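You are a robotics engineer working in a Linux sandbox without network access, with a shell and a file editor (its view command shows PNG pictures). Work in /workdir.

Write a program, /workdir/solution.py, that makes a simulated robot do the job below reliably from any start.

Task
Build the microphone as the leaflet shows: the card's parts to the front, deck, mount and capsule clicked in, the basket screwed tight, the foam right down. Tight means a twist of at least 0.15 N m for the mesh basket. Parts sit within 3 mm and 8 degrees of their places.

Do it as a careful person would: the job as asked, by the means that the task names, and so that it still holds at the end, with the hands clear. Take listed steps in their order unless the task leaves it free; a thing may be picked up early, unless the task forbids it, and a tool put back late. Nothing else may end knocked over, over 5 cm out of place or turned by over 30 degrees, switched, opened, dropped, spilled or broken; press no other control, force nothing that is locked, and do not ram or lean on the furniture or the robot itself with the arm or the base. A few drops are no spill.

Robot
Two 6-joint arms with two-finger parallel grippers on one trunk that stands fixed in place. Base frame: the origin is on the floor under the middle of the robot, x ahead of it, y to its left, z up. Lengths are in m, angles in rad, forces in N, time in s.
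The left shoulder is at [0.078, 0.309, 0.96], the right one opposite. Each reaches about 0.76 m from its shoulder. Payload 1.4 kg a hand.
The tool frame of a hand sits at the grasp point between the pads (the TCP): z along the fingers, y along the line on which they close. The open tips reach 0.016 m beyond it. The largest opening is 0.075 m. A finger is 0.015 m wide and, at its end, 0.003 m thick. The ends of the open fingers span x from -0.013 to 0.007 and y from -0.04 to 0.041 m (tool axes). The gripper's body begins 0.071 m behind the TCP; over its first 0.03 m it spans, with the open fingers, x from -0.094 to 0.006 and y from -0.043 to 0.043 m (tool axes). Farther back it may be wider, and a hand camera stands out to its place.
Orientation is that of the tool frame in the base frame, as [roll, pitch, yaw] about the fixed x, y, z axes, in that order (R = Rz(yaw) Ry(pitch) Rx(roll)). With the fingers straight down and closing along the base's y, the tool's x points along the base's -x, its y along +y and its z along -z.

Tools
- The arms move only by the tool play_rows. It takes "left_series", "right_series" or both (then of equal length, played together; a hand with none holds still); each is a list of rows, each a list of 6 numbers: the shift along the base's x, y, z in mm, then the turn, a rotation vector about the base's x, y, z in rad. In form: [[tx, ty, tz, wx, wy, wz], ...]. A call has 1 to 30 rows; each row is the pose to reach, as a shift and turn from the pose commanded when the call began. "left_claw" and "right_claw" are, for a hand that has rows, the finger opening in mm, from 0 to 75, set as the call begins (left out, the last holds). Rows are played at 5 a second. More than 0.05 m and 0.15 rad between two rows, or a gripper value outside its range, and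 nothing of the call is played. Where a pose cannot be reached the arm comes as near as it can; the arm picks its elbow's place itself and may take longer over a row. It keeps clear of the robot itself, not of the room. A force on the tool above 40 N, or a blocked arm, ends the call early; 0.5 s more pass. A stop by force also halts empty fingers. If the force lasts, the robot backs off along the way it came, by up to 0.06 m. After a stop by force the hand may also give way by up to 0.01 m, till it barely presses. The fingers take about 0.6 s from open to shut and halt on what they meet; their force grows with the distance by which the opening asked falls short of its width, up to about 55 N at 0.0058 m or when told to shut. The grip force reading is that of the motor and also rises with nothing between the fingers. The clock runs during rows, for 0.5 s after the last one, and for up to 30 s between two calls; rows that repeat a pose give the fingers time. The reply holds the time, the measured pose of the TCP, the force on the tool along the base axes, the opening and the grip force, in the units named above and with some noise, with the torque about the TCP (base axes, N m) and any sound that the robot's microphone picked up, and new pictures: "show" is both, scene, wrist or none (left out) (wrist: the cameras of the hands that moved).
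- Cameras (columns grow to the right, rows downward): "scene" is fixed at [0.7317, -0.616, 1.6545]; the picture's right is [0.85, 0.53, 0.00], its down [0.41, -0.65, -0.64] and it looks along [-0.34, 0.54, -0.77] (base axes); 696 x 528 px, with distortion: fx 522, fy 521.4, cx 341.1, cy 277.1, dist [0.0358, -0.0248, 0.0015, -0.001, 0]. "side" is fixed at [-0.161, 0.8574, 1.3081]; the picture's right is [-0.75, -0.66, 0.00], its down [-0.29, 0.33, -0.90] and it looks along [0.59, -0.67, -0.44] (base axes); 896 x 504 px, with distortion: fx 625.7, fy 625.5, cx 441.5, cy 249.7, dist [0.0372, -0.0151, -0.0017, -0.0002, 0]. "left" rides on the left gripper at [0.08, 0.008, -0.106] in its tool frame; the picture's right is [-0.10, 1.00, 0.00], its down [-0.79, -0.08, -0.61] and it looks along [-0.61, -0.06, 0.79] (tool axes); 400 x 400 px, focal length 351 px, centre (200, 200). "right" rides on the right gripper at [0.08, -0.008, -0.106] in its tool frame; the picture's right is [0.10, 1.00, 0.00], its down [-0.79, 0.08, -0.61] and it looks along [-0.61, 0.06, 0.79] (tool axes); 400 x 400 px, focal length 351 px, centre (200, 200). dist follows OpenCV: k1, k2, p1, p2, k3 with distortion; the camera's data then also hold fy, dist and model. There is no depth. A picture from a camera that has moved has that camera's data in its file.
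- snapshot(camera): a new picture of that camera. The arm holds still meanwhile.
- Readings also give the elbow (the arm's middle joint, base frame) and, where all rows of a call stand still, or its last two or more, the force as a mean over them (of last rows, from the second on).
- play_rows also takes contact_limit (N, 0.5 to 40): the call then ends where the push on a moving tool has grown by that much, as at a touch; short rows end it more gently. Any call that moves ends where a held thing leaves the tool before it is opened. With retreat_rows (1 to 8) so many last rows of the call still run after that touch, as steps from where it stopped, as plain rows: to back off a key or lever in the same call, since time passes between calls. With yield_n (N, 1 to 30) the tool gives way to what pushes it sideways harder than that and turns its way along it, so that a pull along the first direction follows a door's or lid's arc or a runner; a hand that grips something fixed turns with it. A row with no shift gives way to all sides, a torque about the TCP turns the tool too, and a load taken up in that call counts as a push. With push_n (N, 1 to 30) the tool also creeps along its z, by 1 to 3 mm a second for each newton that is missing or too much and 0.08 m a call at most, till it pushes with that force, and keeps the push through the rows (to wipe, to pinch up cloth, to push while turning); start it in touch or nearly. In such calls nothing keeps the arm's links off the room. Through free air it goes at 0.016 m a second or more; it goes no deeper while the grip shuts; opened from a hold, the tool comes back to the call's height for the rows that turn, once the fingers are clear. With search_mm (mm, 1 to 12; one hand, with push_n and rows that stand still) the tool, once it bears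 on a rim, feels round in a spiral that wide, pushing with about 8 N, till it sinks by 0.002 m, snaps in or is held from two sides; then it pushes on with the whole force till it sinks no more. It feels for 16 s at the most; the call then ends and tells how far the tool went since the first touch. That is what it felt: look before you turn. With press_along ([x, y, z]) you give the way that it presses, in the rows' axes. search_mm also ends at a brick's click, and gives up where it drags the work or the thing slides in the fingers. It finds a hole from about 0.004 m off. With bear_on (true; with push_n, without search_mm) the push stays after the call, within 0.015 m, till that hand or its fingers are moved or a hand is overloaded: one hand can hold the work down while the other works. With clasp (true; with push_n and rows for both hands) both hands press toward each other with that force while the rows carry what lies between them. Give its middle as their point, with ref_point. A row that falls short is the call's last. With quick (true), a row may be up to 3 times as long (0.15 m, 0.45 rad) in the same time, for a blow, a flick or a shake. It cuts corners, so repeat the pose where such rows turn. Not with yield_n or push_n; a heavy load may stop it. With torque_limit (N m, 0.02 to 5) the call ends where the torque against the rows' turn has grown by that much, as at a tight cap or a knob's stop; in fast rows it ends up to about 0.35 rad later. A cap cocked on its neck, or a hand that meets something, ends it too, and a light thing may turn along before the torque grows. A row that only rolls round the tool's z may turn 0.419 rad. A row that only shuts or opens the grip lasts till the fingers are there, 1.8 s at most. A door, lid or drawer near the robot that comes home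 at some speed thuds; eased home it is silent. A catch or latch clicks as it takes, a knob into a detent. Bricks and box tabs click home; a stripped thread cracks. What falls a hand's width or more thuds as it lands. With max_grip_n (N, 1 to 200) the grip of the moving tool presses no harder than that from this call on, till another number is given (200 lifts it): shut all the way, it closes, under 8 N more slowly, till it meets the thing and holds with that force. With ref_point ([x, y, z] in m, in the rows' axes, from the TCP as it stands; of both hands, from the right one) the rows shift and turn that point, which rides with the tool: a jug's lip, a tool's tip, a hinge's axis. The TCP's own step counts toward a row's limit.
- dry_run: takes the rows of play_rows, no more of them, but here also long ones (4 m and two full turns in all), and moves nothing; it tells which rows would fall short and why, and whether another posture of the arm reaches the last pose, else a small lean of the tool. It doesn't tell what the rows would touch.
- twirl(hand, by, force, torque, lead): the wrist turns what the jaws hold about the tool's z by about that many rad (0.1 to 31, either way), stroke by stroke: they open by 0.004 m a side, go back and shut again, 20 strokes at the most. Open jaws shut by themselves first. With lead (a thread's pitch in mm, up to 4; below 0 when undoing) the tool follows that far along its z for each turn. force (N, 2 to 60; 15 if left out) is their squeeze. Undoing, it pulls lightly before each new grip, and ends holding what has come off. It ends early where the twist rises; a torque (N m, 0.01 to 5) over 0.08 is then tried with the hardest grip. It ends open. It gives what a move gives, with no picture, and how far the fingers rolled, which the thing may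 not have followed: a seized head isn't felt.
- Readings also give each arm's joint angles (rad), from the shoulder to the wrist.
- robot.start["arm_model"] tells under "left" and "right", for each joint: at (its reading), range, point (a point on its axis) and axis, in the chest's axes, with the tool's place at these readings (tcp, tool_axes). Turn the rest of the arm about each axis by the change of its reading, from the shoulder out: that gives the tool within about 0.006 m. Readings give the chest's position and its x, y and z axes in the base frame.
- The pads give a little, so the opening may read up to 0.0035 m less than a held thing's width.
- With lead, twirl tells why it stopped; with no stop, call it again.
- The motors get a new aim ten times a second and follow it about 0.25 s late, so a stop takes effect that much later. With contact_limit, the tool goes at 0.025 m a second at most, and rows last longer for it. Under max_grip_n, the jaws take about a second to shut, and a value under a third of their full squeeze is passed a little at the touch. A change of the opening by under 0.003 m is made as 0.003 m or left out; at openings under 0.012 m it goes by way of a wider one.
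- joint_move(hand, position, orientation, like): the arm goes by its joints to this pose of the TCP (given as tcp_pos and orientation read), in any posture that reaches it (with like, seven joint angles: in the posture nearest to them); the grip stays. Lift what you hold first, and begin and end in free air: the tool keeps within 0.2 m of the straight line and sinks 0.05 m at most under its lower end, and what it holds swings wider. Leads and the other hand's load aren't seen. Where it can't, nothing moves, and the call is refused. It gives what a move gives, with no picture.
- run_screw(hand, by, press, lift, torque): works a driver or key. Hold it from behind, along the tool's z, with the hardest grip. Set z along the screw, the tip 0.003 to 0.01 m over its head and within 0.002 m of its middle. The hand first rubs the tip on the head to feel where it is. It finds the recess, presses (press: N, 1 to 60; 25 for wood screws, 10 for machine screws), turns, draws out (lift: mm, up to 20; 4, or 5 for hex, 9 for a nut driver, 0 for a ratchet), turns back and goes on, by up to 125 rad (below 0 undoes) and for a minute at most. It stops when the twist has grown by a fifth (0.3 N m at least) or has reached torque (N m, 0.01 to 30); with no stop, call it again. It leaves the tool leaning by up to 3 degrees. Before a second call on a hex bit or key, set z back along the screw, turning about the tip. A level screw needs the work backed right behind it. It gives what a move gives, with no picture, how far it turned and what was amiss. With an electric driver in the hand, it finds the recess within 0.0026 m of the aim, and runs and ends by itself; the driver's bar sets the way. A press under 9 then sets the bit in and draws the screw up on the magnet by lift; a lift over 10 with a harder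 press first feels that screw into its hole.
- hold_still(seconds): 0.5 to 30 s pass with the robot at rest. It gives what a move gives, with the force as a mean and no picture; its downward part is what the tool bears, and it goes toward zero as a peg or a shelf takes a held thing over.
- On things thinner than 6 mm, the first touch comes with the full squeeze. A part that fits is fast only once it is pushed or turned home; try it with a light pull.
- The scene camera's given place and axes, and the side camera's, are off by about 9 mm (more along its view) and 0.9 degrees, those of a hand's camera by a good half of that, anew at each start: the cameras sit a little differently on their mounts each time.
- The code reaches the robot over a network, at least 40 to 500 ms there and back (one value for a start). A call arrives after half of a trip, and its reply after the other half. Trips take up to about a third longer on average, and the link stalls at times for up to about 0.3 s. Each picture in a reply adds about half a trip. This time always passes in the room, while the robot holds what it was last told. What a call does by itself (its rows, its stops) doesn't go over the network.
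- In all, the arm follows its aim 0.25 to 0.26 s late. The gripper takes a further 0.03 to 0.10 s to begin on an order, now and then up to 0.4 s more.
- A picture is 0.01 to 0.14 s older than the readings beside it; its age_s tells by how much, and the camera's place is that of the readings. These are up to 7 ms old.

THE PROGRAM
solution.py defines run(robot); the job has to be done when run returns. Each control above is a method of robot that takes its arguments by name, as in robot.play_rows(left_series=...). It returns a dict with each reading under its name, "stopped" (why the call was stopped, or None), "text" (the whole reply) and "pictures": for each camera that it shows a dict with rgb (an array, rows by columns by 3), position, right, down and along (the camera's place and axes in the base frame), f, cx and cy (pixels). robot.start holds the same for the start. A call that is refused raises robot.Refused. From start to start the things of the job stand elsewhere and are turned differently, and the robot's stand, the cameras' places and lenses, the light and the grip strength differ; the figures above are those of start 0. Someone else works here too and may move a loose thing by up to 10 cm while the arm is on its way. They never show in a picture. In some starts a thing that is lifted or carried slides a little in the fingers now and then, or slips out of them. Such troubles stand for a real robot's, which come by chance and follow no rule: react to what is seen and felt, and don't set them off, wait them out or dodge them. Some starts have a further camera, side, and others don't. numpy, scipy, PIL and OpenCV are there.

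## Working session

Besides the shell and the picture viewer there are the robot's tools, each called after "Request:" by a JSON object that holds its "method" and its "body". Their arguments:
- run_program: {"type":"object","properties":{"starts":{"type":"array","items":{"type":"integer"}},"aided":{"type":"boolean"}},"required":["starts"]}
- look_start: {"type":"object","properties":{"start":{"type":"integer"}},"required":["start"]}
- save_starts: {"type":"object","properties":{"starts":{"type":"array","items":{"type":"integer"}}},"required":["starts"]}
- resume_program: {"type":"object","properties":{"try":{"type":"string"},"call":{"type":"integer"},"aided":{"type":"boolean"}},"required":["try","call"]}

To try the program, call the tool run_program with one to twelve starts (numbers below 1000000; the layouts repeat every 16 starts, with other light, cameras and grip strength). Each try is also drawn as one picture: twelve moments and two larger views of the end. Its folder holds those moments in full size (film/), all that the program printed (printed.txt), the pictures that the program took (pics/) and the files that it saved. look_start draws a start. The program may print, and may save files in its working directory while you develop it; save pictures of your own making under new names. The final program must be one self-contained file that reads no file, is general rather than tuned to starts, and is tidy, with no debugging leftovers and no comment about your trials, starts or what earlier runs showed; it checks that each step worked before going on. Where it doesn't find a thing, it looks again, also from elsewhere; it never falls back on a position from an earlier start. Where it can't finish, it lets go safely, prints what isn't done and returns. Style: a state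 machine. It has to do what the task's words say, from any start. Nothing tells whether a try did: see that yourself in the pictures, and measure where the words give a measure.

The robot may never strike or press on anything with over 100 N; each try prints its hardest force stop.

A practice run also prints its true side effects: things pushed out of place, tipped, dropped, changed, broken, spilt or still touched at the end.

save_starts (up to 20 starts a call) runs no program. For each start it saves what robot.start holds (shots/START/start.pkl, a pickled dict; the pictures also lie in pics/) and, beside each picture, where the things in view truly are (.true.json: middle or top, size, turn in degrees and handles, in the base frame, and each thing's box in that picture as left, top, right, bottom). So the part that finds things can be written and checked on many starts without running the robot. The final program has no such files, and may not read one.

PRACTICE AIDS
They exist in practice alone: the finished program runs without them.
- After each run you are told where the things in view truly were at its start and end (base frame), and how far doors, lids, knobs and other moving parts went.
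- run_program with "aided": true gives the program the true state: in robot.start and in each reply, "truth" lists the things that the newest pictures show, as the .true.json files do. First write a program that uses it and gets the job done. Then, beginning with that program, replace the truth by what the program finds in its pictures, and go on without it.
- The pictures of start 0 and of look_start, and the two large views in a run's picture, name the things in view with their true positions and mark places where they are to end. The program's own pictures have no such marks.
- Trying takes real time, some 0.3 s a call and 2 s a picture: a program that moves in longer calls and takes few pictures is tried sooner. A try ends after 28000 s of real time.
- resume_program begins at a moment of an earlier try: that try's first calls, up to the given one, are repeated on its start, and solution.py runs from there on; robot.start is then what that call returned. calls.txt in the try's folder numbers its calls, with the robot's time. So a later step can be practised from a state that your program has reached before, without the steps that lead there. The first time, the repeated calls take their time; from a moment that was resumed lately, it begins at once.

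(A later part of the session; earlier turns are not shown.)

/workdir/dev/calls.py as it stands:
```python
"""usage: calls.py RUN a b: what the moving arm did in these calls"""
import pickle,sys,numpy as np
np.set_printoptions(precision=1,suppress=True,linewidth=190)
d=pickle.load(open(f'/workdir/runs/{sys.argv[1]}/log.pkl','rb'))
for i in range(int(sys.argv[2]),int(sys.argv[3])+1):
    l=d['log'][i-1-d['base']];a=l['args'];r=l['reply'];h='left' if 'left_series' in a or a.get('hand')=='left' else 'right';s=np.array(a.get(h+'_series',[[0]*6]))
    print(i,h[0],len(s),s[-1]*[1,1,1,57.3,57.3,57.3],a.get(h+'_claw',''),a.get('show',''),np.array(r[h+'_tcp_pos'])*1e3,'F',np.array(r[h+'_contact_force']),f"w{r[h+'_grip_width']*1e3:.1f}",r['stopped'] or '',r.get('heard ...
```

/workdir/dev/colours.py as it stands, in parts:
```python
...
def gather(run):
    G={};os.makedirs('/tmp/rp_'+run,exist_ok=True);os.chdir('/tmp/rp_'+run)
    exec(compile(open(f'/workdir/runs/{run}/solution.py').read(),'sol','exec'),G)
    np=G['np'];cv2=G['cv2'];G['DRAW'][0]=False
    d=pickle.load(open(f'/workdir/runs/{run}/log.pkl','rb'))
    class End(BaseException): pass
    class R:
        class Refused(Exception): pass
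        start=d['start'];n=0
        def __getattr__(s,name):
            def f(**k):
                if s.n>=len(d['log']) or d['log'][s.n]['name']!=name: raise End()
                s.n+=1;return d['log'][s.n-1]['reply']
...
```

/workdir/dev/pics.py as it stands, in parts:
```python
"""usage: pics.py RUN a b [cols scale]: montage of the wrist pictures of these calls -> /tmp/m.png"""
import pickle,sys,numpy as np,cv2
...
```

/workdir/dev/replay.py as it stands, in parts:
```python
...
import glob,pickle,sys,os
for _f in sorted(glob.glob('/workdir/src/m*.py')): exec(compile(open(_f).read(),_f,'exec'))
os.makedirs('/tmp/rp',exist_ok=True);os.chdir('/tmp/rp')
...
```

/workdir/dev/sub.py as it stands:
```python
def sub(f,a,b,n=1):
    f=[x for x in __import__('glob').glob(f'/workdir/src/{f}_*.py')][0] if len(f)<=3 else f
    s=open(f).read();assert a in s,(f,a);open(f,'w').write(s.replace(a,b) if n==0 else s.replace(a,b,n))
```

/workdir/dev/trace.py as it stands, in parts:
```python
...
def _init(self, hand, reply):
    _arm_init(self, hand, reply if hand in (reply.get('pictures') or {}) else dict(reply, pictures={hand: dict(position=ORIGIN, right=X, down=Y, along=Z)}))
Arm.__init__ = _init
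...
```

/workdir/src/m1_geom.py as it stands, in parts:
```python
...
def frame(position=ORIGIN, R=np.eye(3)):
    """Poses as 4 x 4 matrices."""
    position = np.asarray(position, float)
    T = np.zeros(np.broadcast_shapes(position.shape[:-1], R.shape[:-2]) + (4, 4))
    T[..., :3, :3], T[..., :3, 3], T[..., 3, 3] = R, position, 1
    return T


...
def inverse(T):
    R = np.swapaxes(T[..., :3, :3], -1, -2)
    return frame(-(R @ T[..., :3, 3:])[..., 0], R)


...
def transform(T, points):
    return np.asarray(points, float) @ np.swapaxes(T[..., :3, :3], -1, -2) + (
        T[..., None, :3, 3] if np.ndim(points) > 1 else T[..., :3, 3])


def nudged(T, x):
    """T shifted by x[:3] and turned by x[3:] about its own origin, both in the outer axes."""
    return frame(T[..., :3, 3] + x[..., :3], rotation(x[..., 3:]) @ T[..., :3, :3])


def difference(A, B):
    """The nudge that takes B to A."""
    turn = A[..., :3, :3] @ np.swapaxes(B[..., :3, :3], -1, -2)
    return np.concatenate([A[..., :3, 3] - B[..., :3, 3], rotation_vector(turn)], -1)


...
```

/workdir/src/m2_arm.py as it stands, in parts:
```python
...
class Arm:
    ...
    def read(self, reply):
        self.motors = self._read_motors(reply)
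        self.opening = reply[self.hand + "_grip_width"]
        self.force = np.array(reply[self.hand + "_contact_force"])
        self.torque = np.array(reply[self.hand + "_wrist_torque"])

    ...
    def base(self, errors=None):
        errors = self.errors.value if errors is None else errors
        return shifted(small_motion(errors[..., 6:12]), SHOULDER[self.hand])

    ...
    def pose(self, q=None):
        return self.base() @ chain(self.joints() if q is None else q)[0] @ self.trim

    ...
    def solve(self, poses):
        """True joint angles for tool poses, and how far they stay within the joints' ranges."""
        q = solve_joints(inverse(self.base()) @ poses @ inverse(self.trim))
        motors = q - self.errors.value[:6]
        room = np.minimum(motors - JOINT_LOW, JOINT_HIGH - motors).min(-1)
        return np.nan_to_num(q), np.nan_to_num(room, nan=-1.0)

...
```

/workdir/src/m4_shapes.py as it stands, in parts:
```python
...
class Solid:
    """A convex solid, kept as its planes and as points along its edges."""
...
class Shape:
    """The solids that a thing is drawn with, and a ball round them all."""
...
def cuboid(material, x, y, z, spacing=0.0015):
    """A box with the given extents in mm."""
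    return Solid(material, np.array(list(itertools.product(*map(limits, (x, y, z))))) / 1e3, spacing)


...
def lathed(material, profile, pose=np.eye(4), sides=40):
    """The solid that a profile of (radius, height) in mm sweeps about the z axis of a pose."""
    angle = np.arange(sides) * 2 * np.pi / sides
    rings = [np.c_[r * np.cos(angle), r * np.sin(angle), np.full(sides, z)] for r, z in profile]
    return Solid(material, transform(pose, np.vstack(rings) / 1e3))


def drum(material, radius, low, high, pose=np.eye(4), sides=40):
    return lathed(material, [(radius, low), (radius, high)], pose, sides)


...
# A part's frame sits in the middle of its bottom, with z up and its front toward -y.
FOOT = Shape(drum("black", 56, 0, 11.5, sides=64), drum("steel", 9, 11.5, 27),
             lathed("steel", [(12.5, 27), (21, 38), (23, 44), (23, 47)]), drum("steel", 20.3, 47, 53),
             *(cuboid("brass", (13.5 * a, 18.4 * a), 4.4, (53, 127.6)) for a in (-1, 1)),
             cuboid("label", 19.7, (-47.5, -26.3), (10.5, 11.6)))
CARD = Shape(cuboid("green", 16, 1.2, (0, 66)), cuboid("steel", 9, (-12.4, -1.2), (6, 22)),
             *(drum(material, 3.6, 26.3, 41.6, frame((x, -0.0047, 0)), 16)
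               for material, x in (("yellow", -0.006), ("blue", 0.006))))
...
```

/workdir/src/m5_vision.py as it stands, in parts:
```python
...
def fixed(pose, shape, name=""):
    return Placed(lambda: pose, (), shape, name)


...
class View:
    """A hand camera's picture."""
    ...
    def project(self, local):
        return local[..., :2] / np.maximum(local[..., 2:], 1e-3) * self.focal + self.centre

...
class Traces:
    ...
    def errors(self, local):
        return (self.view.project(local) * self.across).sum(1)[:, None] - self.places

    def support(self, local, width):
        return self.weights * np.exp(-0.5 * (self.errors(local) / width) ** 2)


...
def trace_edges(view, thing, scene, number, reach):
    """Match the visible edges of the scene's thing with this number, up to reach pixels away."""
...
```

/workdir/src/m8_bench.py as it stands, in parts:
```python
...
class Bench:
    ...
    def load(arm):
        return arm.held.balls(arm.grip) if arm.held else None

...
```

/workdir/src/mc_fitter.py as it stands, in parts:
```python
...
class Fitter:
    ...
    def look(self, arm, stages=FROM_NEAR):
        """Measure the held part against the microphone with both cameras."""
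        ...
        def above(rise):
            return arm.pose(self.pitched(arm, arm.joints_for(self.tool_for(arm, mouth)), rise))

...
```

```bash
cd /workdir
cat > dev/dims.py <<'E'
"""usage: dims.py PART RUN...: bundle-adjusts the solids of a part's shape over the examines of these runs"""
import glob,pickle,sys,os
for _f in sorted(glob.glob('/workdir/src/m*.py')): exec(compile(open(_f).read(),_f,'exec'))
np.set_printoptions(precision=1,suppress=True,linewidth=190)
name=sys.argv[1];parts={p.name:p for p in kit()}
SH={k:p.shape for k,p in parts.items()};SH.update({'f+':FINGERS[1],'f-':FINGERS[-1],'BOARD':BOARD,'RACK':RACK,'HOLDER':HOLDER,'LEAFLET':LEAFLET})
class St:
    def __init__(s,cam): s.cam=cam;s.arm=s;s.camera_seat=s.errors=None
    def carrying(s,*a): return fixed(s.cam,None)
    def fingers(s): return []
data=[]
for run in sys.argv[2:]:
    d=pickle.load(open(f'/workdir/runs/{run}/log.pkl','rb'))
    for e in pickle.load(open(f'/workdir/runs/{run}/ex.pkl','rb')):
        if name not in e['q'] or e['q'][name][1]<60: continue
        pics=d['log'][e['call']-1-d['base']]['reply']['pictures']
        vs=[(View(St(v['camera']),pics[v['hand']],v['tint']),[(k,T) for k,T in v['matched']+v['hiding'] if k!=name]) for v in e['views']]
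        data.append(dict(tag=(run,e['call']),pose=dict(e['views'][0]['matched'])[name],views=vs));data[-1]['p0']=data[-1]['pose']
data=data[::1+len(data)//40]
shape=SH[name];S=len(shape.solids);base=[s.corners for s in shape.solids];theta=np.zeros((S,6))
FIX=eval(os.environ.get('FIX','[0]'));half=np.array([np.ptp(c,axis=0)/2 for c in base]);mid=np.array([(c.max(0)+c.min(0))/2 for c in base])
def build():
    return Shape(*(Solid(MATERIALS[s.material],mid[k]+theta[k,:3]+(base[k]-mid[k])*(1+theta[k,3:]/half[k])) for k,s in enumerate(shape.solids)))
prior=np.full((S,6),.002);prior[:,3:]=np.minimum(.002,half*.3)
for k in FIX: prior[k,:3]=1e-5
exec(os.environ.get('PRE',''))
for reach in eval(os.environ.get('ST','(12,9,7,5,4,3,2.5,2.5)')):
    sh=build();own=np.vstack([s.points for s in sh.solids]);idx=np.repeat(np.arange(S),[len(s.points) for s in sh.solids]);look={p.tobytes():k for p,k in zip(own,idx)}
    tr=[]
    for j,e in enumerate(data):
        for v,others in e['views']:
            t=trace_edges(v,None,[(s,inverse(v.camera.pose())@T) for s,T in [(sh,e['pose'])]+[(SH[k],T) for k,T in others]],0,reach)
            if t is not None:
                k=np.array([look[p.tobytes()] for p in t.points]);tr.append((j,t,k,(t.points-mid[k]-theta[k,:3])/(half[k]+theta[k,3:])))
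    for width in np.maximum(reach*np.array([.5,.35,.25,.2]),.6):
        n=6*S+6*len(data);pp=np.array([.003]*3+[.05]*3);H=np.diag(np.r_[prior.ravel(),np.tile(pp,len(data))]**-2.)
        g=H@np.r_[theta.ravel(),np.ravel([difference(e['pose'],e['p0']) for e in data])];ok=np.zeros((2,S))
        for j,t,k,u in tr:
            P=data[j]['pose'];cam=t.view.camera.pose();pts=mid[k]+theta[k,:3]+u*(half[k]+theta[k,3:]);w=transform(P,pts);loc=transform(inverse(cam),w)
            sup=t.support(loc,width);tot=sup.sum(1)+1e-9;err=(sup*t.errors(loc)).sum(1)/tot;wt=tot/(tot+.15)/(3*width**2)
            sl=np.c_[t.across,-(t.across*loc[:,:2]).sum(1)/loc[:,2]]*(t.view.focal/loc[:,2:])@cam[:3,:3].T;so=sl@P[:3,:3]
            R=np.zeros((len(k),n));R[np.arange(len(k))[:,None],6*k[:,None]+np.arange(6)]=np.c_[so,so*u];R[:,6*S+6*j:6*S+6*j+6]=np.c_[sl,np.cross(w-P[:3,3],sl)]
            H+=R.T@(R*wt[:,None]);g+=R.T@(wt*err);ok+=[np.bincount(k,t.support(loc,1.).max(1)>.12,S),np.bincount(k,None,S)]
        x=-np.linalg.solve(H,g);theta+=x[:6*S].reshape(S,6)
        for j,e in enumerate(data): e['pose']=nudged(e['pose'],x[6*S+6*j:6*S+6*j+6])
sd=np.sqrt(np.diag(np.linalg.inv(H)))[:6*S].reshape(S,6)*1e3
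print(len(data),'examines; agreement',ok[0].sum()/ok[1].sum())
for k,s in enumerate(build().solids): print(k,MATERIALS[s.material],'was',np.c_[base[k].min(0),base[k].max(0)].ravel()*1e3,'now',np.c_[s.corners.min(0),s.corners.max(0)].ravel()*1e3,'sd',sd[k],f'{ok[0,k]/max(ok[1,k],1):.2f} {ok[1,k]:.0f}')
if os.environ.get('DRAW'):
    ims=[]
    for j,t,k,u in tr[::max(1,len(tr)//int(os.environ['DRAW']))][:int(os.environ['DRAW'])]:
        loc=transform(inverse(t.view.camera.pose())@data[j]['pose'],mid[k]+theta[k,:3]+u*(half[k]+theta[k,3:]));px=t.view.project(loc);c=(px.max(0)+px.min(0))/2;z=380/(np.ptp(px,axis=0).max()+10)
        M=np.array([[-z,0,200+z*c[0]],[0,-z,200+z*c[1]]]);im=cv2.warpAffine((255*(t.view.rgb[...,::-1]/255.)**.7).astype(np.uint8),M,(400,400),flags=cv2.INTER_CUBIC)
        for p,o in zip(px@M[:,:2].T+M[:,2],t.support(loc,1.).max(1)>.12): cv2.circle(im,tuple(np.round(p*4).astype(int).tolist()),4,(0,255,0) if o else (255,0,255),-1,cv2.LINE_AA,2)
        ims.append(im)
    ims+=[ims[0]*0]*(-len(ims)%4);cv2.imwrite('/tmp/m.png',np.vstack([np.hstack(ims[k:k+4]) for k in range(0,len(ims),4)]))
E
export OMP_NUM_THREADS=1; R="030_start2 030_start3 030_start4 030_start8"; (PRE="theta[1,2]=.002" DRAW=8 python3 dev/dims.py card $R > /tmp/a.txt 2>&1 &); python3 dev/dims.py foot $R; cat /tmp/a.txt
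```

```text
29 examines; agreement 0.8941296864824635
0 black was [-56.   56.  -56.   56.    0.   11.5] now [-55.9  55.9 -56.   56.    0.8  10.7] sd [0.  0.  0.  0.  0.1 0.1] 0.97 2904
1 steel was [-9.   9.  -9.   9.  11.5 27. ] now [-10.9  11.1 -10.6  10.7  14.5  27. ] sd [0.1 0.1 1.4 0.1 0.1 1.4] 0.85 400
2 steel was [-23.  23. -23.  23.  27.  47.] now [-23.   23.1 -23.   23.2  24.9  46.9] sd [0.1 0.1 0.1 0.  0.  0.1] 0.78 2165
3 steel was [-20.3  20.3 -20.3  20.3  47.   53. ] now [-20.2  20.4 -20.2  20.4  45.9  51.3] sd [0.1 0.1 0.8 0.1 0.1 0.8] 0.84 719
4 brass was [-18.4 -13.5  -4.4   4.4  53.  127.6] now [-18.3 -13.4  -4.2   4.6  52.9 126.7] sd [0.1 0.1 0.1 0.  0.  0.1] 0.88 1945
5 brass was [ 13.5  18.4  -4.4   4.4  53.  127.6] now [ 13.6  18.4  -4.1   4.7  52.8 126.6] sd [0.1 0.1 0.1 0.  0.  0.1] 0.90 1801
6 label was [-19.7  19.7 -47.5 -26.3  10.5  11.6] now [-20.2  20.2 -46.1 -25.8  14.9  15.3] sd [0.1 0.1 0.1 0.1 0.1 0.1] 1.00 815
29 examines; agreement 0.7653732324893128
0 green was [-16.   16.   -1.2   1.2   0.   66. ] now [-15.8  15.8  -1.2   1.2   0.2  65.8] sd [0.  0.  0.  0.  0.  0.1] 0.70 2672
1 steel was [ -9.    9.  -12.4  -1.2   6.   22. ] now [ -8.8   9.2 -12.2  -4.3  12.   26. ] sd [0.1 0.1 0.1 0.  0.  0. ] 0.78 1668
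2 yellow was [-9.6 -2.4 -8.3 -1.1 26.3 41.6] now [-9.6 -2.4 -7.9 -1.  30.7 43.2] sd [0.1 0.1 0.1 0.  0.1 0. ] 0.89 891
3 blue was [ 2.4  9.6 -8.3 -1.1 26.3 41.6] now [ 2.3  9.7 -7.9 -1.  30.8 43.2] sd [0.1 0.1 0.1 0.  0.1 0.1] 0.80 851
```

View /tmp/m.png

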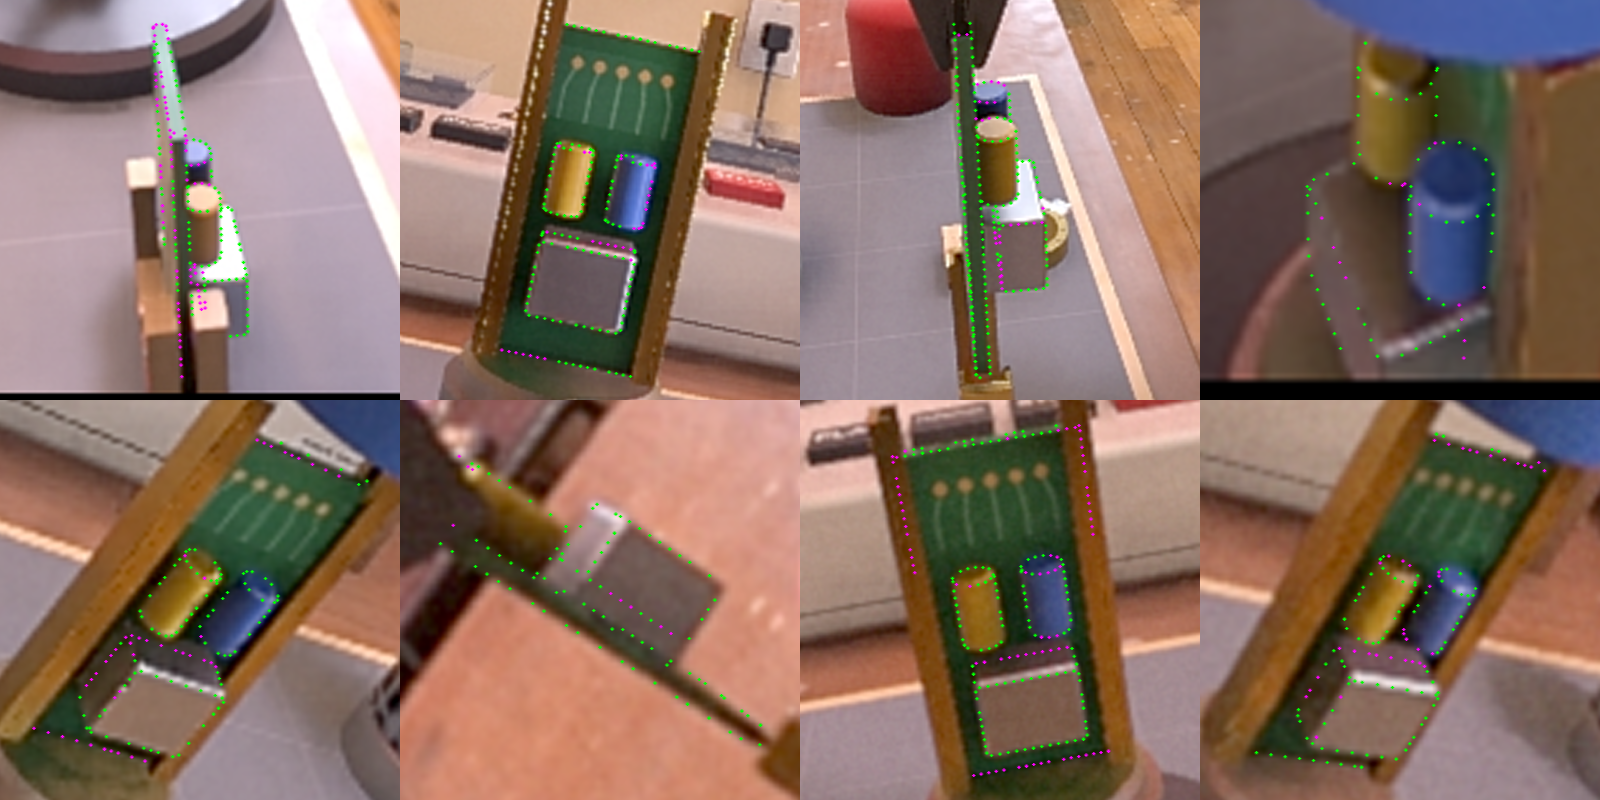

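```bash
cd /workdir && python3 - <<'E'
exec(open('dev/sub.py').read())
sub('m4','''FOOT = Shape(drum("black", 56, 0, 11.5, sides=64), drum("steel", 9, 11.5, 27),
             lathed("steel", [(12.5, 27), (21, 38), (23, 44), (23, 47)]), drum("steel", 20.3, 47, 53),
             *(cuboid("brass", (13.5 * a, 18.4 * a), 4.4, (53, 127.6)) for a in (-1, 1)),
             cuboid("label", 19.7, (-47.5, -26.3), (10.5, 11.6)))
CARD = Shape(cuboid("green", 16, 1.2, (0, 66)), cuboid("steel", 9, (-12.4, -1.2), (6, 22)),
             *(drum(material, 3.6, 26.3, 41.6, frame((x, -0.0047, 0)), 16)''','''FOOT = Shape(drum("black", 56, 1.5, 12, sides=64), lathed("black", [(56, 12), (52, 16)], sides=64), drum("steel", 11, 16, 28),
             lathed("steel", [(12.5, 28), (22.5, 42)]), drum("steel", 23, 42, 48), drum("steel", 20.3, 48, 54),
             *(cuboid("brass", (13.5 * a, 18.4 * a), 4.4, (54, 128)) for a in (-1, 1)),
             cuboid("label", 20.2, (-46.1, -25.8), (15, 16.3)))
CARD = Shape(cuboid("green", 16, 1.2, (0, 66)), cuboid("steel", 9, (-12.2, -1.2), (12, 26)),
             *(drum(material, 3.6, 30.8, 43.2, frame((x, -0.0044, 0)), 16)''')
E
export OMP_NUM_THREADS=1; R="030_start2 030_start3 030_start4 030_start8"; (for p in tube deck mount capsule basket; do echo $p; ST="(5,4,3,2.5,2.5)" python3 dev/dims.py $p $R; done > /tmp/a.txt 2>&1 &); FIX="[4]" ST="(7,5,4,3,2.5,2.5)" DRAW=8 python3 dev/dims.py foot $R; sleep 20; cat /tmp/a.txt | sed 's/ sd \[[^]]*\]//'
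```

```text
29 examines; agreement 0.9036106502330726
0 black was [-56.   56.  -56.   56.    1.5  12. ] now [-56.   55.9 -56.   55.9   3.   12.8] sd [0.1 0.1 0.1 0.  0.1 0.1] 0.97 2379
1 black was [-56.  56. -56.  56.  12.  16.] now [-56.1  55.9 -55.9  56.   12.7  16.9] sd [0.1 0.1 0.1 0.  0.1 0.1] 0.91 2195
2 steel was [-11.  11. -11.  11.  16.  28.] now [-11.1  11.  -10.9  10.8  16.9  28.1] sd [0.1 0.1 1.3 0.1 0.1 1.3] 0.87 408
3 steel was [-22.5  22.5 -22.5  22.5  28.   42. ] now [-22.2  21.8 -22.1  21.9  27.5  39.3] sd [0.1 0.1 0.2 0.2 0.3 0.1] 0.62 697
4 steel was [-23.  23. -23.  23.  42.  48.] now [-23.   23.  -23.   23.   40.9  49.1] sd [0.  0.  0.  0.  0.  0.1] 0.88 1864
5 steel was [-20.3  20.3 -20.3  20.3  48.   54. ] now [-20.3  20.2 -20.3  20.3  47.6  53.4] sd [0.1 0.1 0.8 0.1 0.1 0.8] 0.83 687
6 brass was [-18.4 -13.5  -4.4   4.4  54.  128. ] now [-18.3 -13.4  -4.4   4.5  55.  128.8] sd [0.1 0.1 0.1 0.  0.  0.1] 0.93 1825
7 brass was [ 13.5  18.4  -4.4   4.4  54.  128. ] now [ 13.5  18.3  -4.3   4.5  55.1 128.7] sd [0.  0.1 0.1 0.  0.  0.1] 0.90 1816
8 label was [-20.2  20.2 -46.1 -25.8  15.   16.3] now [-20.3  20.2 -46.2 -25.8  16.   17.3] sd [0.1 0.1 0.2 0.1 0.  0.2] 1.00 786
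tube
21 examines; agreement 0.907243816254417
0 blue was [-22.9  22.9 -22.9  22.9   0.   79.7] now [-22.8  22.8 -22.9  22.9   0.1  79.6] 0.92 3811
1 any was [-20.8  20.8 -20.8  20.8  -0.1   1. ] now [-20.8  20.8 -20.8  20.8  -0.1   1. ] 0.00 0
2 any was [-20.8  20.8 -20.8  20.8  78.7  79.8] now [-20.5  20.3 -20.4  20.5  78.6  79.7] 0.84 717
deck
31 examines; agreement 0.8673554209713811
0 black was [-20.3  20.3 -20.3  20.3   0.    6. ] now [-19.6  19.6 -18.9  18.9   1.4   4.6] 0.89 184
1 steel was [-22.8  22.8 -22.8  22.8   6.   15.2] now [-22.6  23.2 -22.8  22.9   5.4  14.9] 0.85 3461
2 brass was [-19.6  19.6 -19.6  19.6  15.2  21.6] now [-19.3  20.  -19.5  19.6  15.9  21. ] 0.91 3509
3 black was [-11.4  11.4 -11.4  11.4  20.6  21.6] now [-11.3  12.  -11.5  11.5  20.4  21.4] 0.80 1139
4 hole was [-8.4  8.4 -5.9  5.9 20.6 21.7] now [-7.9  8.5 -6.1  6.  20.3 21.4] 0.62 128
mount
13 examines; agreement 0.8909774436090225
0 orange was [-8.   8.  -5.5  5.5  0.  29. ] now [-8.   8.  -5.5  5.5  0.3 28.7] 0.90 911
1 slot was [-4.3  4.3 -1.7  1.7 28.  29.1] now [-4.3  4.5 -1.9  1.8 27.7 28.8] 0.83 153
capsule
14 examines; agreement 0.9518072289156626
0 brass was [-16.   16.   -4.8   4.8  11.3  43.3] now [-15.9  15.9  -4.7   4.7  11.4  43.2] 0.95 1266
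1 white was [-6.9  6.9 -4.7  4.7  8.5 12.6] now [-6.8  6.8 -4.8  4.8  8.4 12.5] 0.94 447
2 steel was [-4.   4.  -1.3  1.3  0.   8.5] now [-4.   4.  -1.5  1.   0.3  8.6] 0.95 196
basket
14 examines; agreement 0.9643088903309539
0 steel was [-22.9  22.9 -22.9  22.9   0.   14. ] now [-22.8  22.8 -22.9  22.9  -0.2  14.2] 0.96 1519
1 mesh was [-22.5  22.5 -22.5  22.5  14.   69.8] now [-22.3  22.6 -22.8  22.8  14.1  69.6] 0.97 1563
2 any was [-20.   20.  -20.   20.   -0.1   1. ] now [-20.   20.  -20.   20.   -0.1   1. ] 0.00 0
```

View /tmp/m.png

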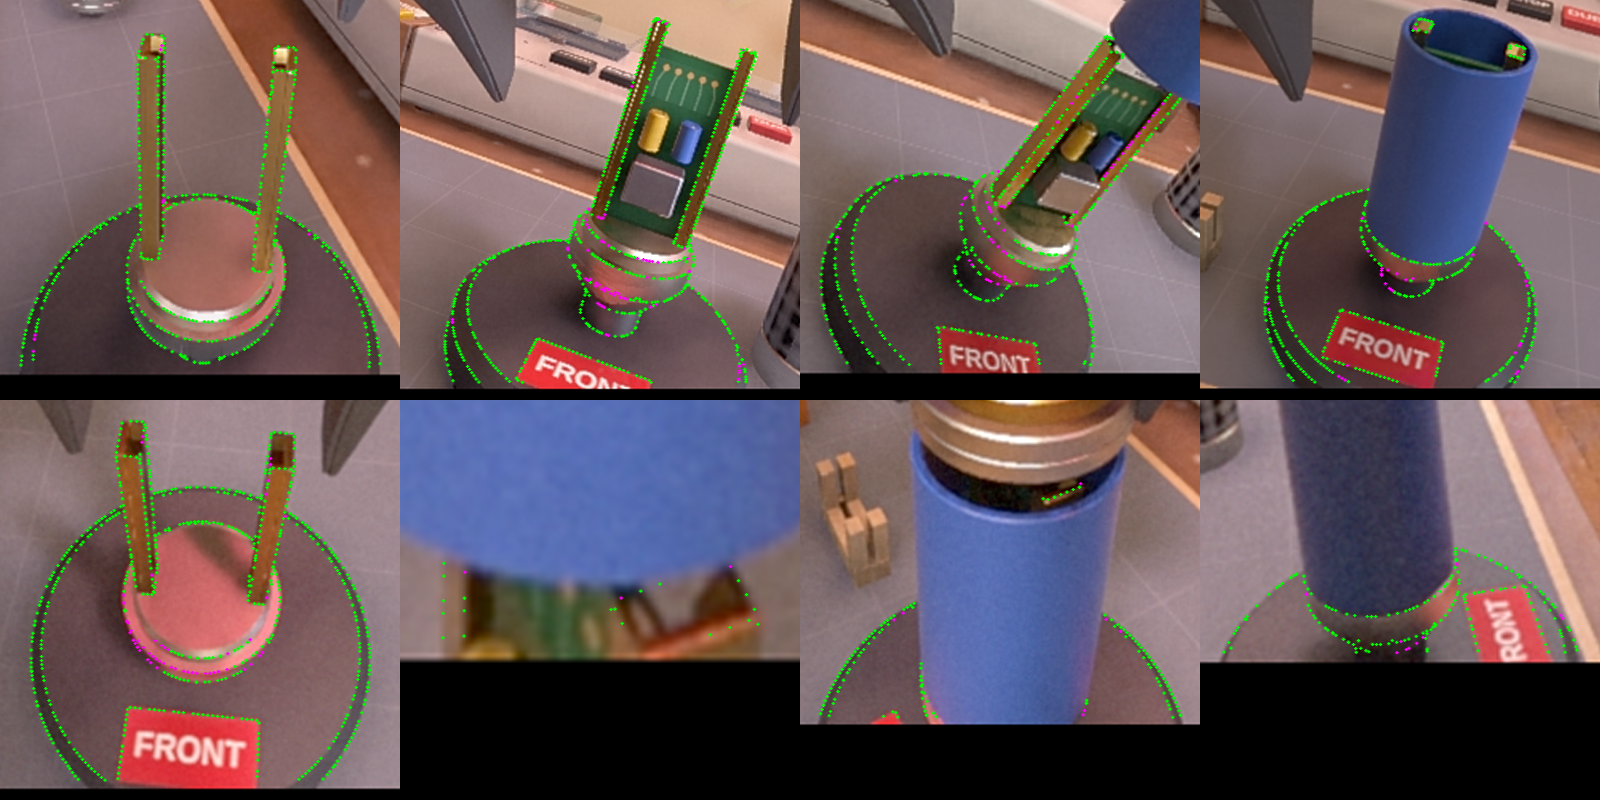

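```bash
cd /workdir && python3 dev/calls.py 030_start8 76 96 | cut -c1-130; cat src/m3*.py
```

```text
76 r 1 [0. 0. 0. 0. 0. 0.] 39.0  [391.9  23.  843.8] F [0.3 0.2 0.9] w38.9  
77 r 8 [  1.1   0.7 -33.   -0.    0.    0.2]   [391.8  22.9 817.1] F [-2.9 -2.9  2.8] w38.7  
78 r 4 [ 0.2 -0.  -2.  -0.1  0.3  0.2]   [392.   22.7 817. ] F [-4.  -2.1  3.5] w38.7  
79 r 4 [-0.   0.1 -0.  -0.2 -0.1 -0.2]   [392.1  22.8 817.1] F [-0.4  0.9  3.1] w38.7  
80 r 4 [ 0.  -0.1  0.   0.1  0.2  0.2]   [392.   22.9 816.9] F [0.  0.4 5.6] w38.7  
81 r 4 [ 0. -0.  0.  0.  0.  0.]   [391.8  22.8 816.9] F [-6.  -4.4  1.6] w38.7  
82 r 4 [-0. -0.  0.  0. -0. -0.]   [392.   22.9 817. ] F [-4.2 -2.2  2.5] w38.7  
83 r 4 [-0.   0.1 -0.  -0.3 -0.1 -0.2]   [391.4  23.9 816.9] F [-1.5  0.7  3.7] w38.7  
84 r 4 [ 0.  -0.   0.   0.1  0.1 -0. ]   [391.8  23.5 816.9] F [-2.1 -1.9  4.4] w38.7  
85 r 4 [ 0.  0. -0.  0.  0.  0.]   [391.6  23.9 817.1] F [4.2 4.3 5.7] w38.7  
86 r 11 [  0.4   0.3 -15.    0.3  -0.4  -0. ]   [392.8  23.1 815.9] F [ 2.5  2.6 10.7] w38.7  
87 r 4 [-0.2 -0.1 -1.2 -0.6  0.8  0.6]   [392.   22.7 815.5] F [-6.4 -3.9  6.8] w38.7  
88 r 4 [ 0.1 -0.1 -0.  -0.2 -0.  -0.5]   [391.7  24.  815.5] F [-0.4  0.7  9.2] w38.9  
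89 r 4 [-0.5 -0.5  0.8  1.5 -1.3 -0.2]   [391.9  23.6 816.1] F [2.1 2.6 9.7] w38.7  
90 r 4 [ 0.4  0.3 -0.6 -0.3  0.4 -0. ]   [392.1  23.3 815.7] F [-1.  -0.9 11. ] w38.9  
91 r 4 [-0.   0.1 -0.1 -0.5  0.   0.1]   [392.   23.4 815.6] F [-0.7 -0.2 11.1] w38.7  
92 r 4 [ 0.1 -0.1  0.   0.2  0.2 -0.1]   [392.5  23.5 815.9] F [ 4.6  5.2 10.7] w38.7  
93 r 4 [ 0.   0.1 -0.1 -0.6  0.4  0. ]   [392.   24.  815.8] F [ 1.9  1.1 10.4] w38.7  
94 r 4 [-0.5 -0.5  0.9  1.5 -1.2 -0.1]   [391.7  23.4 816.5] F [-1.5 -1.   9. ] w38.7  
95 r 1 [0. 0. 0. 0. 0. 0.] 39.0  [391.6  23.5 816.6] F [-3.2 -2.8  8.2] w38.9  
96 r 11 [-3.5 -0.6 64.1  0.6  0.1  0. ]   [389.   21.5 852.8] F [ 5.1  3.4 -0.1] w38.9  


# ----------------------------------------------------------------------------- keeping clear

TABLE, MAT = 0.76, 0.769
FINGER_TIP, FINGER_FRONT = 0.0162, 0.0068
FINGER_LEVELS = np.array([16.2, 12, 8, 3.5, -1, -5.5, -10, -16, -24, -36, -51, -66]) / 1e3


class Block:
    """A box, or a cylinder about its z axis, that is in the way."""

    def __init__(self, pose, half, round_=False):
        self.pose, self.half, self.round = pose, np.asarray(half, float), round_

    def moved(self, pose):
        return Block(pose @ self.pose, self.half, self.round)

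    def top(self):
        return self.pose[2, 3] + np.abs(self.pose[2, :3]) @ self.half

    def skin(self):
        """Points on the block's edges and sides."""
        if self.round:
            angle = np.linspace(0, 2 * np.pi, 6 + int(self.half[0] / 0.003), endpoint=False)
            ring = np.c_[np.cos(angle), np.sin(angle)]
        else:
            ring = np.array(list(itertools.product((-1, 0, 1), repeat=2)))
        levels = np.linspace(-1, 1, 2 + int(self.half[2] / 0.015))
        return transform(self.pose, np.array([(*point, z) for point in ring for z in levels]) * self.half)

    def distance(self, points):
        local = np.abs((points - self.pose[:3, 3]) @ self.pose[:3, :3])
        if self.round:
            beyond = np.stack([norm(local[..., :2]), local[..., 2]], -1) - self.half[1:]
        else:
            beyond = local - self.half
        return norm(np.maximum(beyond, 0)) + np.minimum(beyond.max(-1), 0)


def box_between(low, high, pose=np.eye(4)):
    low, high = np.array(low), np.array(high)
    return Block(pose @ frame((low + high) / 2), (high - low) / 2)


ROBOT_STAND = [box_between((-0.15, -0.45, 0), (0.13, 0.45, 0.91)), Block(frame((0, 0, 1)), (0.06, 0.06, 1), True)]
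TABLE_TOP = box_between((0.2, -1, 0), (1.2, 1, TABLE))


def finger_back(z):
    return -0.0067 - 0.695 * (FINGER_TIP - z)


def finger_thickness(z):
    return np.interp(z, [-0.064, -0.0097, FINGER_TIP], [0.0295, 0.007, 0.0025])


def finger_balls(opening):
    """Points on the edges and faces of both fingers, as balls of no size in the tool frame."""
    balls = []
    for z, side in itertools.product(FINGER_LEVELS, (-1, 1)):
        inner, outer = side * opening / 2, side * (opening / 2 + finger_thickness(z))
        balls += [(x, inner, z, 0) for x in np.linspace(finger_back(z), FINGER_FRONT, 3 if z > -0.02 else 5)]
        balls += [(FINGER_FRONT, outer, z, 0), (finger_back(z), (inner + outer) / 2, z, 0)]
    return np.array(balls)


def hand_balls(arm):
    """Balls that cover the gripper's body and its camera, in the tool frame."""
    camera = transform(arm.mount, [0, 0, -0.011])
    balls = [(x, y, -0.087, 0.018) for x in (-0.08, -0.055, -0.03, -0.006) for y in (-0.04, -0.013, 0.013, 0.04)]
    balls += [(-0.044, 0, z, 0.042) for z in (-0.12, -0.15)] + [(*camera, 0.032)]
    balls += [(*point, 0.017) for point in np.linspace([-0.005, 0, -0.15], camera, 4)[:-1]]
    return np.array(balls)


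def placed_balls(arm, q, balls):
    """Centres and radii of the given tool-frame balls, followed by those that cover the arm's links."""
    tool, places, _ = chain(q)
    links = [places[..., a, None, :] + (places[..., b, None, :] - places[..., a, None, :]) * t[:, None]
             for a, b, t in ((1, 2, np.linspace(0.3, 1, 4)), (2, 3, np.linspace(0.2, 1, 5)), (3, 4, np.ones(1)))]
    centres = np.concatenate([transform(tool, balls[:, :3]), *links], -2)
    return transform(arm.base(), centres), np.r_[balls[:, 3], [0.05] * 7, [0.043] * 3]


class Space:
    """The room as one arm meets it, with a given finger opening and load."""

    def __init__(self, arm, blocks, other=None, opening=None, load=None):
        self.arm, self.blocks = arm, blocks
        self.balls = np.vstack([finger_balls(arm.opening if opening is None else opening), hand_balls(arm)]
                               + ([] if load is None else [load]))
        self.other = other

    def clearance(self, q):
        q = np.asarray(q)
        if q.ndim > 1 and len(q) > 1000:
            return np.concatenate([self.clearance(part) for part in np.array_split(q, 1 + len(q) // 1000)])
        centres, radii = placed_balls(self.arm, q, self.balls)
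        gap = np.full(q.shape[:-1], 0.05)
        for group in (radii == 0, radii > 0):
            points = centres[..., group, :]
            middle = points.mean(-2)
            reach = norm(points - middle[..., None, :]).max(-1) + radii[group].max()
            for block in self.blocks:
                near = block.distance(middle) - reach < gap
                gap[near] = np.minimum(gap[near], (block.distance(points[near]) - radii[group]).min(-1))
        outer = centres[..., :-10, :]
        for block in ROBOT_STAND:
            gap = np.minimum(gap, (block.distance(outer) - radii[:-10]).min(-1))
        own = norm(outer[..., ::4, None, :] - centres[..., None, -10:-3, :]) - radii[:-10:4, None] - radii[-10:-3]
        gap = np.minimum(gap, own.min((-1, -2)) + 0.01)
        if self.other is not None:
            coarse = (radii > 0) | (np.arange(len(radii)) % 4 == 0)
            a, b = centres[..., coarse, :], self.other[0]
            apart = np.sqrt(np.maximum((a * a).sum(-1)[..., None] + (b * b).sum(-1) - 2 * a @ b.T, 0))
            gap = np.minimum(gap, (apart - radii[coarse, None] - self.other[1]).min((-1, -2)) - 0.012)
        return gap

    def is_free(self, a, b, margin):
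        """Whether the straight joint path keeps the margin, which may be less close to its ends."""
        t = np.linspace(0, 1, 3 + int(travel(a, b) / 0.014))
        gaps = self.clearance(a + (b - a) * t[:, None])
        along = t * travel(a, b)
        needed = np.minimum(margin, np.minimum(gaps[0] + 0.2 * along, gaps[-1] + 0.2 * along[::-1]) - 0.002)
        return bool(np.all(gaps >= needed))

    def exits(self, q):
        """Joint angles with the hand raised or drawn back from where it is at q."""
        pose = self.arm.pose(q)
        ways = np.array([Z, -pose[:3, 2], unit(Z - pose[:3, 2]), unit(Z - X)])
        exits, room = self.arm.solve(shifted(pose, np.vstack([ways * distance for distance in (0.03, 0.07, 0.12)])))
        return exits[room > 0.02]

    def route(self, start, goal, margin=0.025):
        """Corners of a free joint path from start to goal, or None."""
        if self.is_free(start, goal, margin):
            return [start, goal]
        random = np.random.default_rng(0)
        spread = random.uniform(0.08, 0.45, (400, 1))
        vias = start + (goal - start) * random.uniform(0, 1, (400, 1)) + random.normal(size=(400, 6)) * spread
        vias += np.array([0, -0.35, 0, 0.1, 0, 0]) * random.uniform(0, 5, (400, 1)) * spread
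        vias = np.clip(vias, JOINT_LOW + 0.08, JOINT_HIGH - 0.08)
        vias = vias[self.clearance(vias) > margin + 0.003]
        vias = vias[np.argsort(travel(start, vias) + travel(vias, goal))]
        nodes = np.vstack([start, goal, self.exits(start), self.exits(goal), vias[:15], vias[15::12]])
        lengths = travel(nodes[:, None], nodes[None]) + 0.04
        tried = set()
        while len(tried) < 400:
            before = dijkstra(lengths, indices=0, return_predecessors=True)[1]
            if before[1] < 0:
                break
            path = [1]
            while path[-1]:
                path.append(before[path[-1]])
            for a, b in zip(path[1:], path):
                if (a, b) not in tried and not self.is_free(nodes[a], nodes[b], margin):
                    lengths[a, b] = lengths[b, a] = np.inf
                tried.add((a, b))
                if np.isinf(lengths[a, b]):
                    break
            else:
                return list(nodes[path[::-1]])
        return self.route(start, goal, margin / 2) if margin > 0.015 else None


def travel(a, b):
    """Roughly how far the hand goes between two sets of joint angles."""
    return norm((np.asarray(b) - a) * [0.5, 0.5, 0.42, 0.26, 0.2, 0.13])


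def sampled(corners, step):
    """A joint path cut into rows, slower at both ends."""
    lengths = np.r_[0, np.cumsum([travel(a, b) for a, b in zip(corners, corners[1:])])]
    t = np.linspace(0, 1, 3 + int(1.3 * lengths[-1] / step))[1:]
    along = (0.4 * t + 0.6 * t * t * (3 - 2 * t)) * lengths[-1]
    return np.stack([np.interp(along, lengths, column) for column in np.transpose(corners)], -1)


def camera_poses(arm, target, distances, pixel, count=1500):
    """Reachable joint angles at which the hand's camera has the target at that pixel, and the lines of sight."""
    random = np.random.default_rng(1)
    azimuth = heading(target - SHOULDER[arm.hand]) + random.uniform(-1.2, 1.2, count)
    axes = tool_axes(azimuth, random.uniform(-0.5, 1.6, count), random.uniform(-1.5, 1.5, count))
    seat = arm.camera_seat()
    ray = seat[:3, :3] @ unit([*((np.array(pixel) - 200) / 351), 1])
    spot = seat[:3, 3] + ray * random.uniform(*distances, (count, 1))
    q, room = arm.solve(frame(target - (axes @ spot[..., None])[..., 0], axes))
    return q[room > 0.05], (axes @ ray)[room > 0.05]
```

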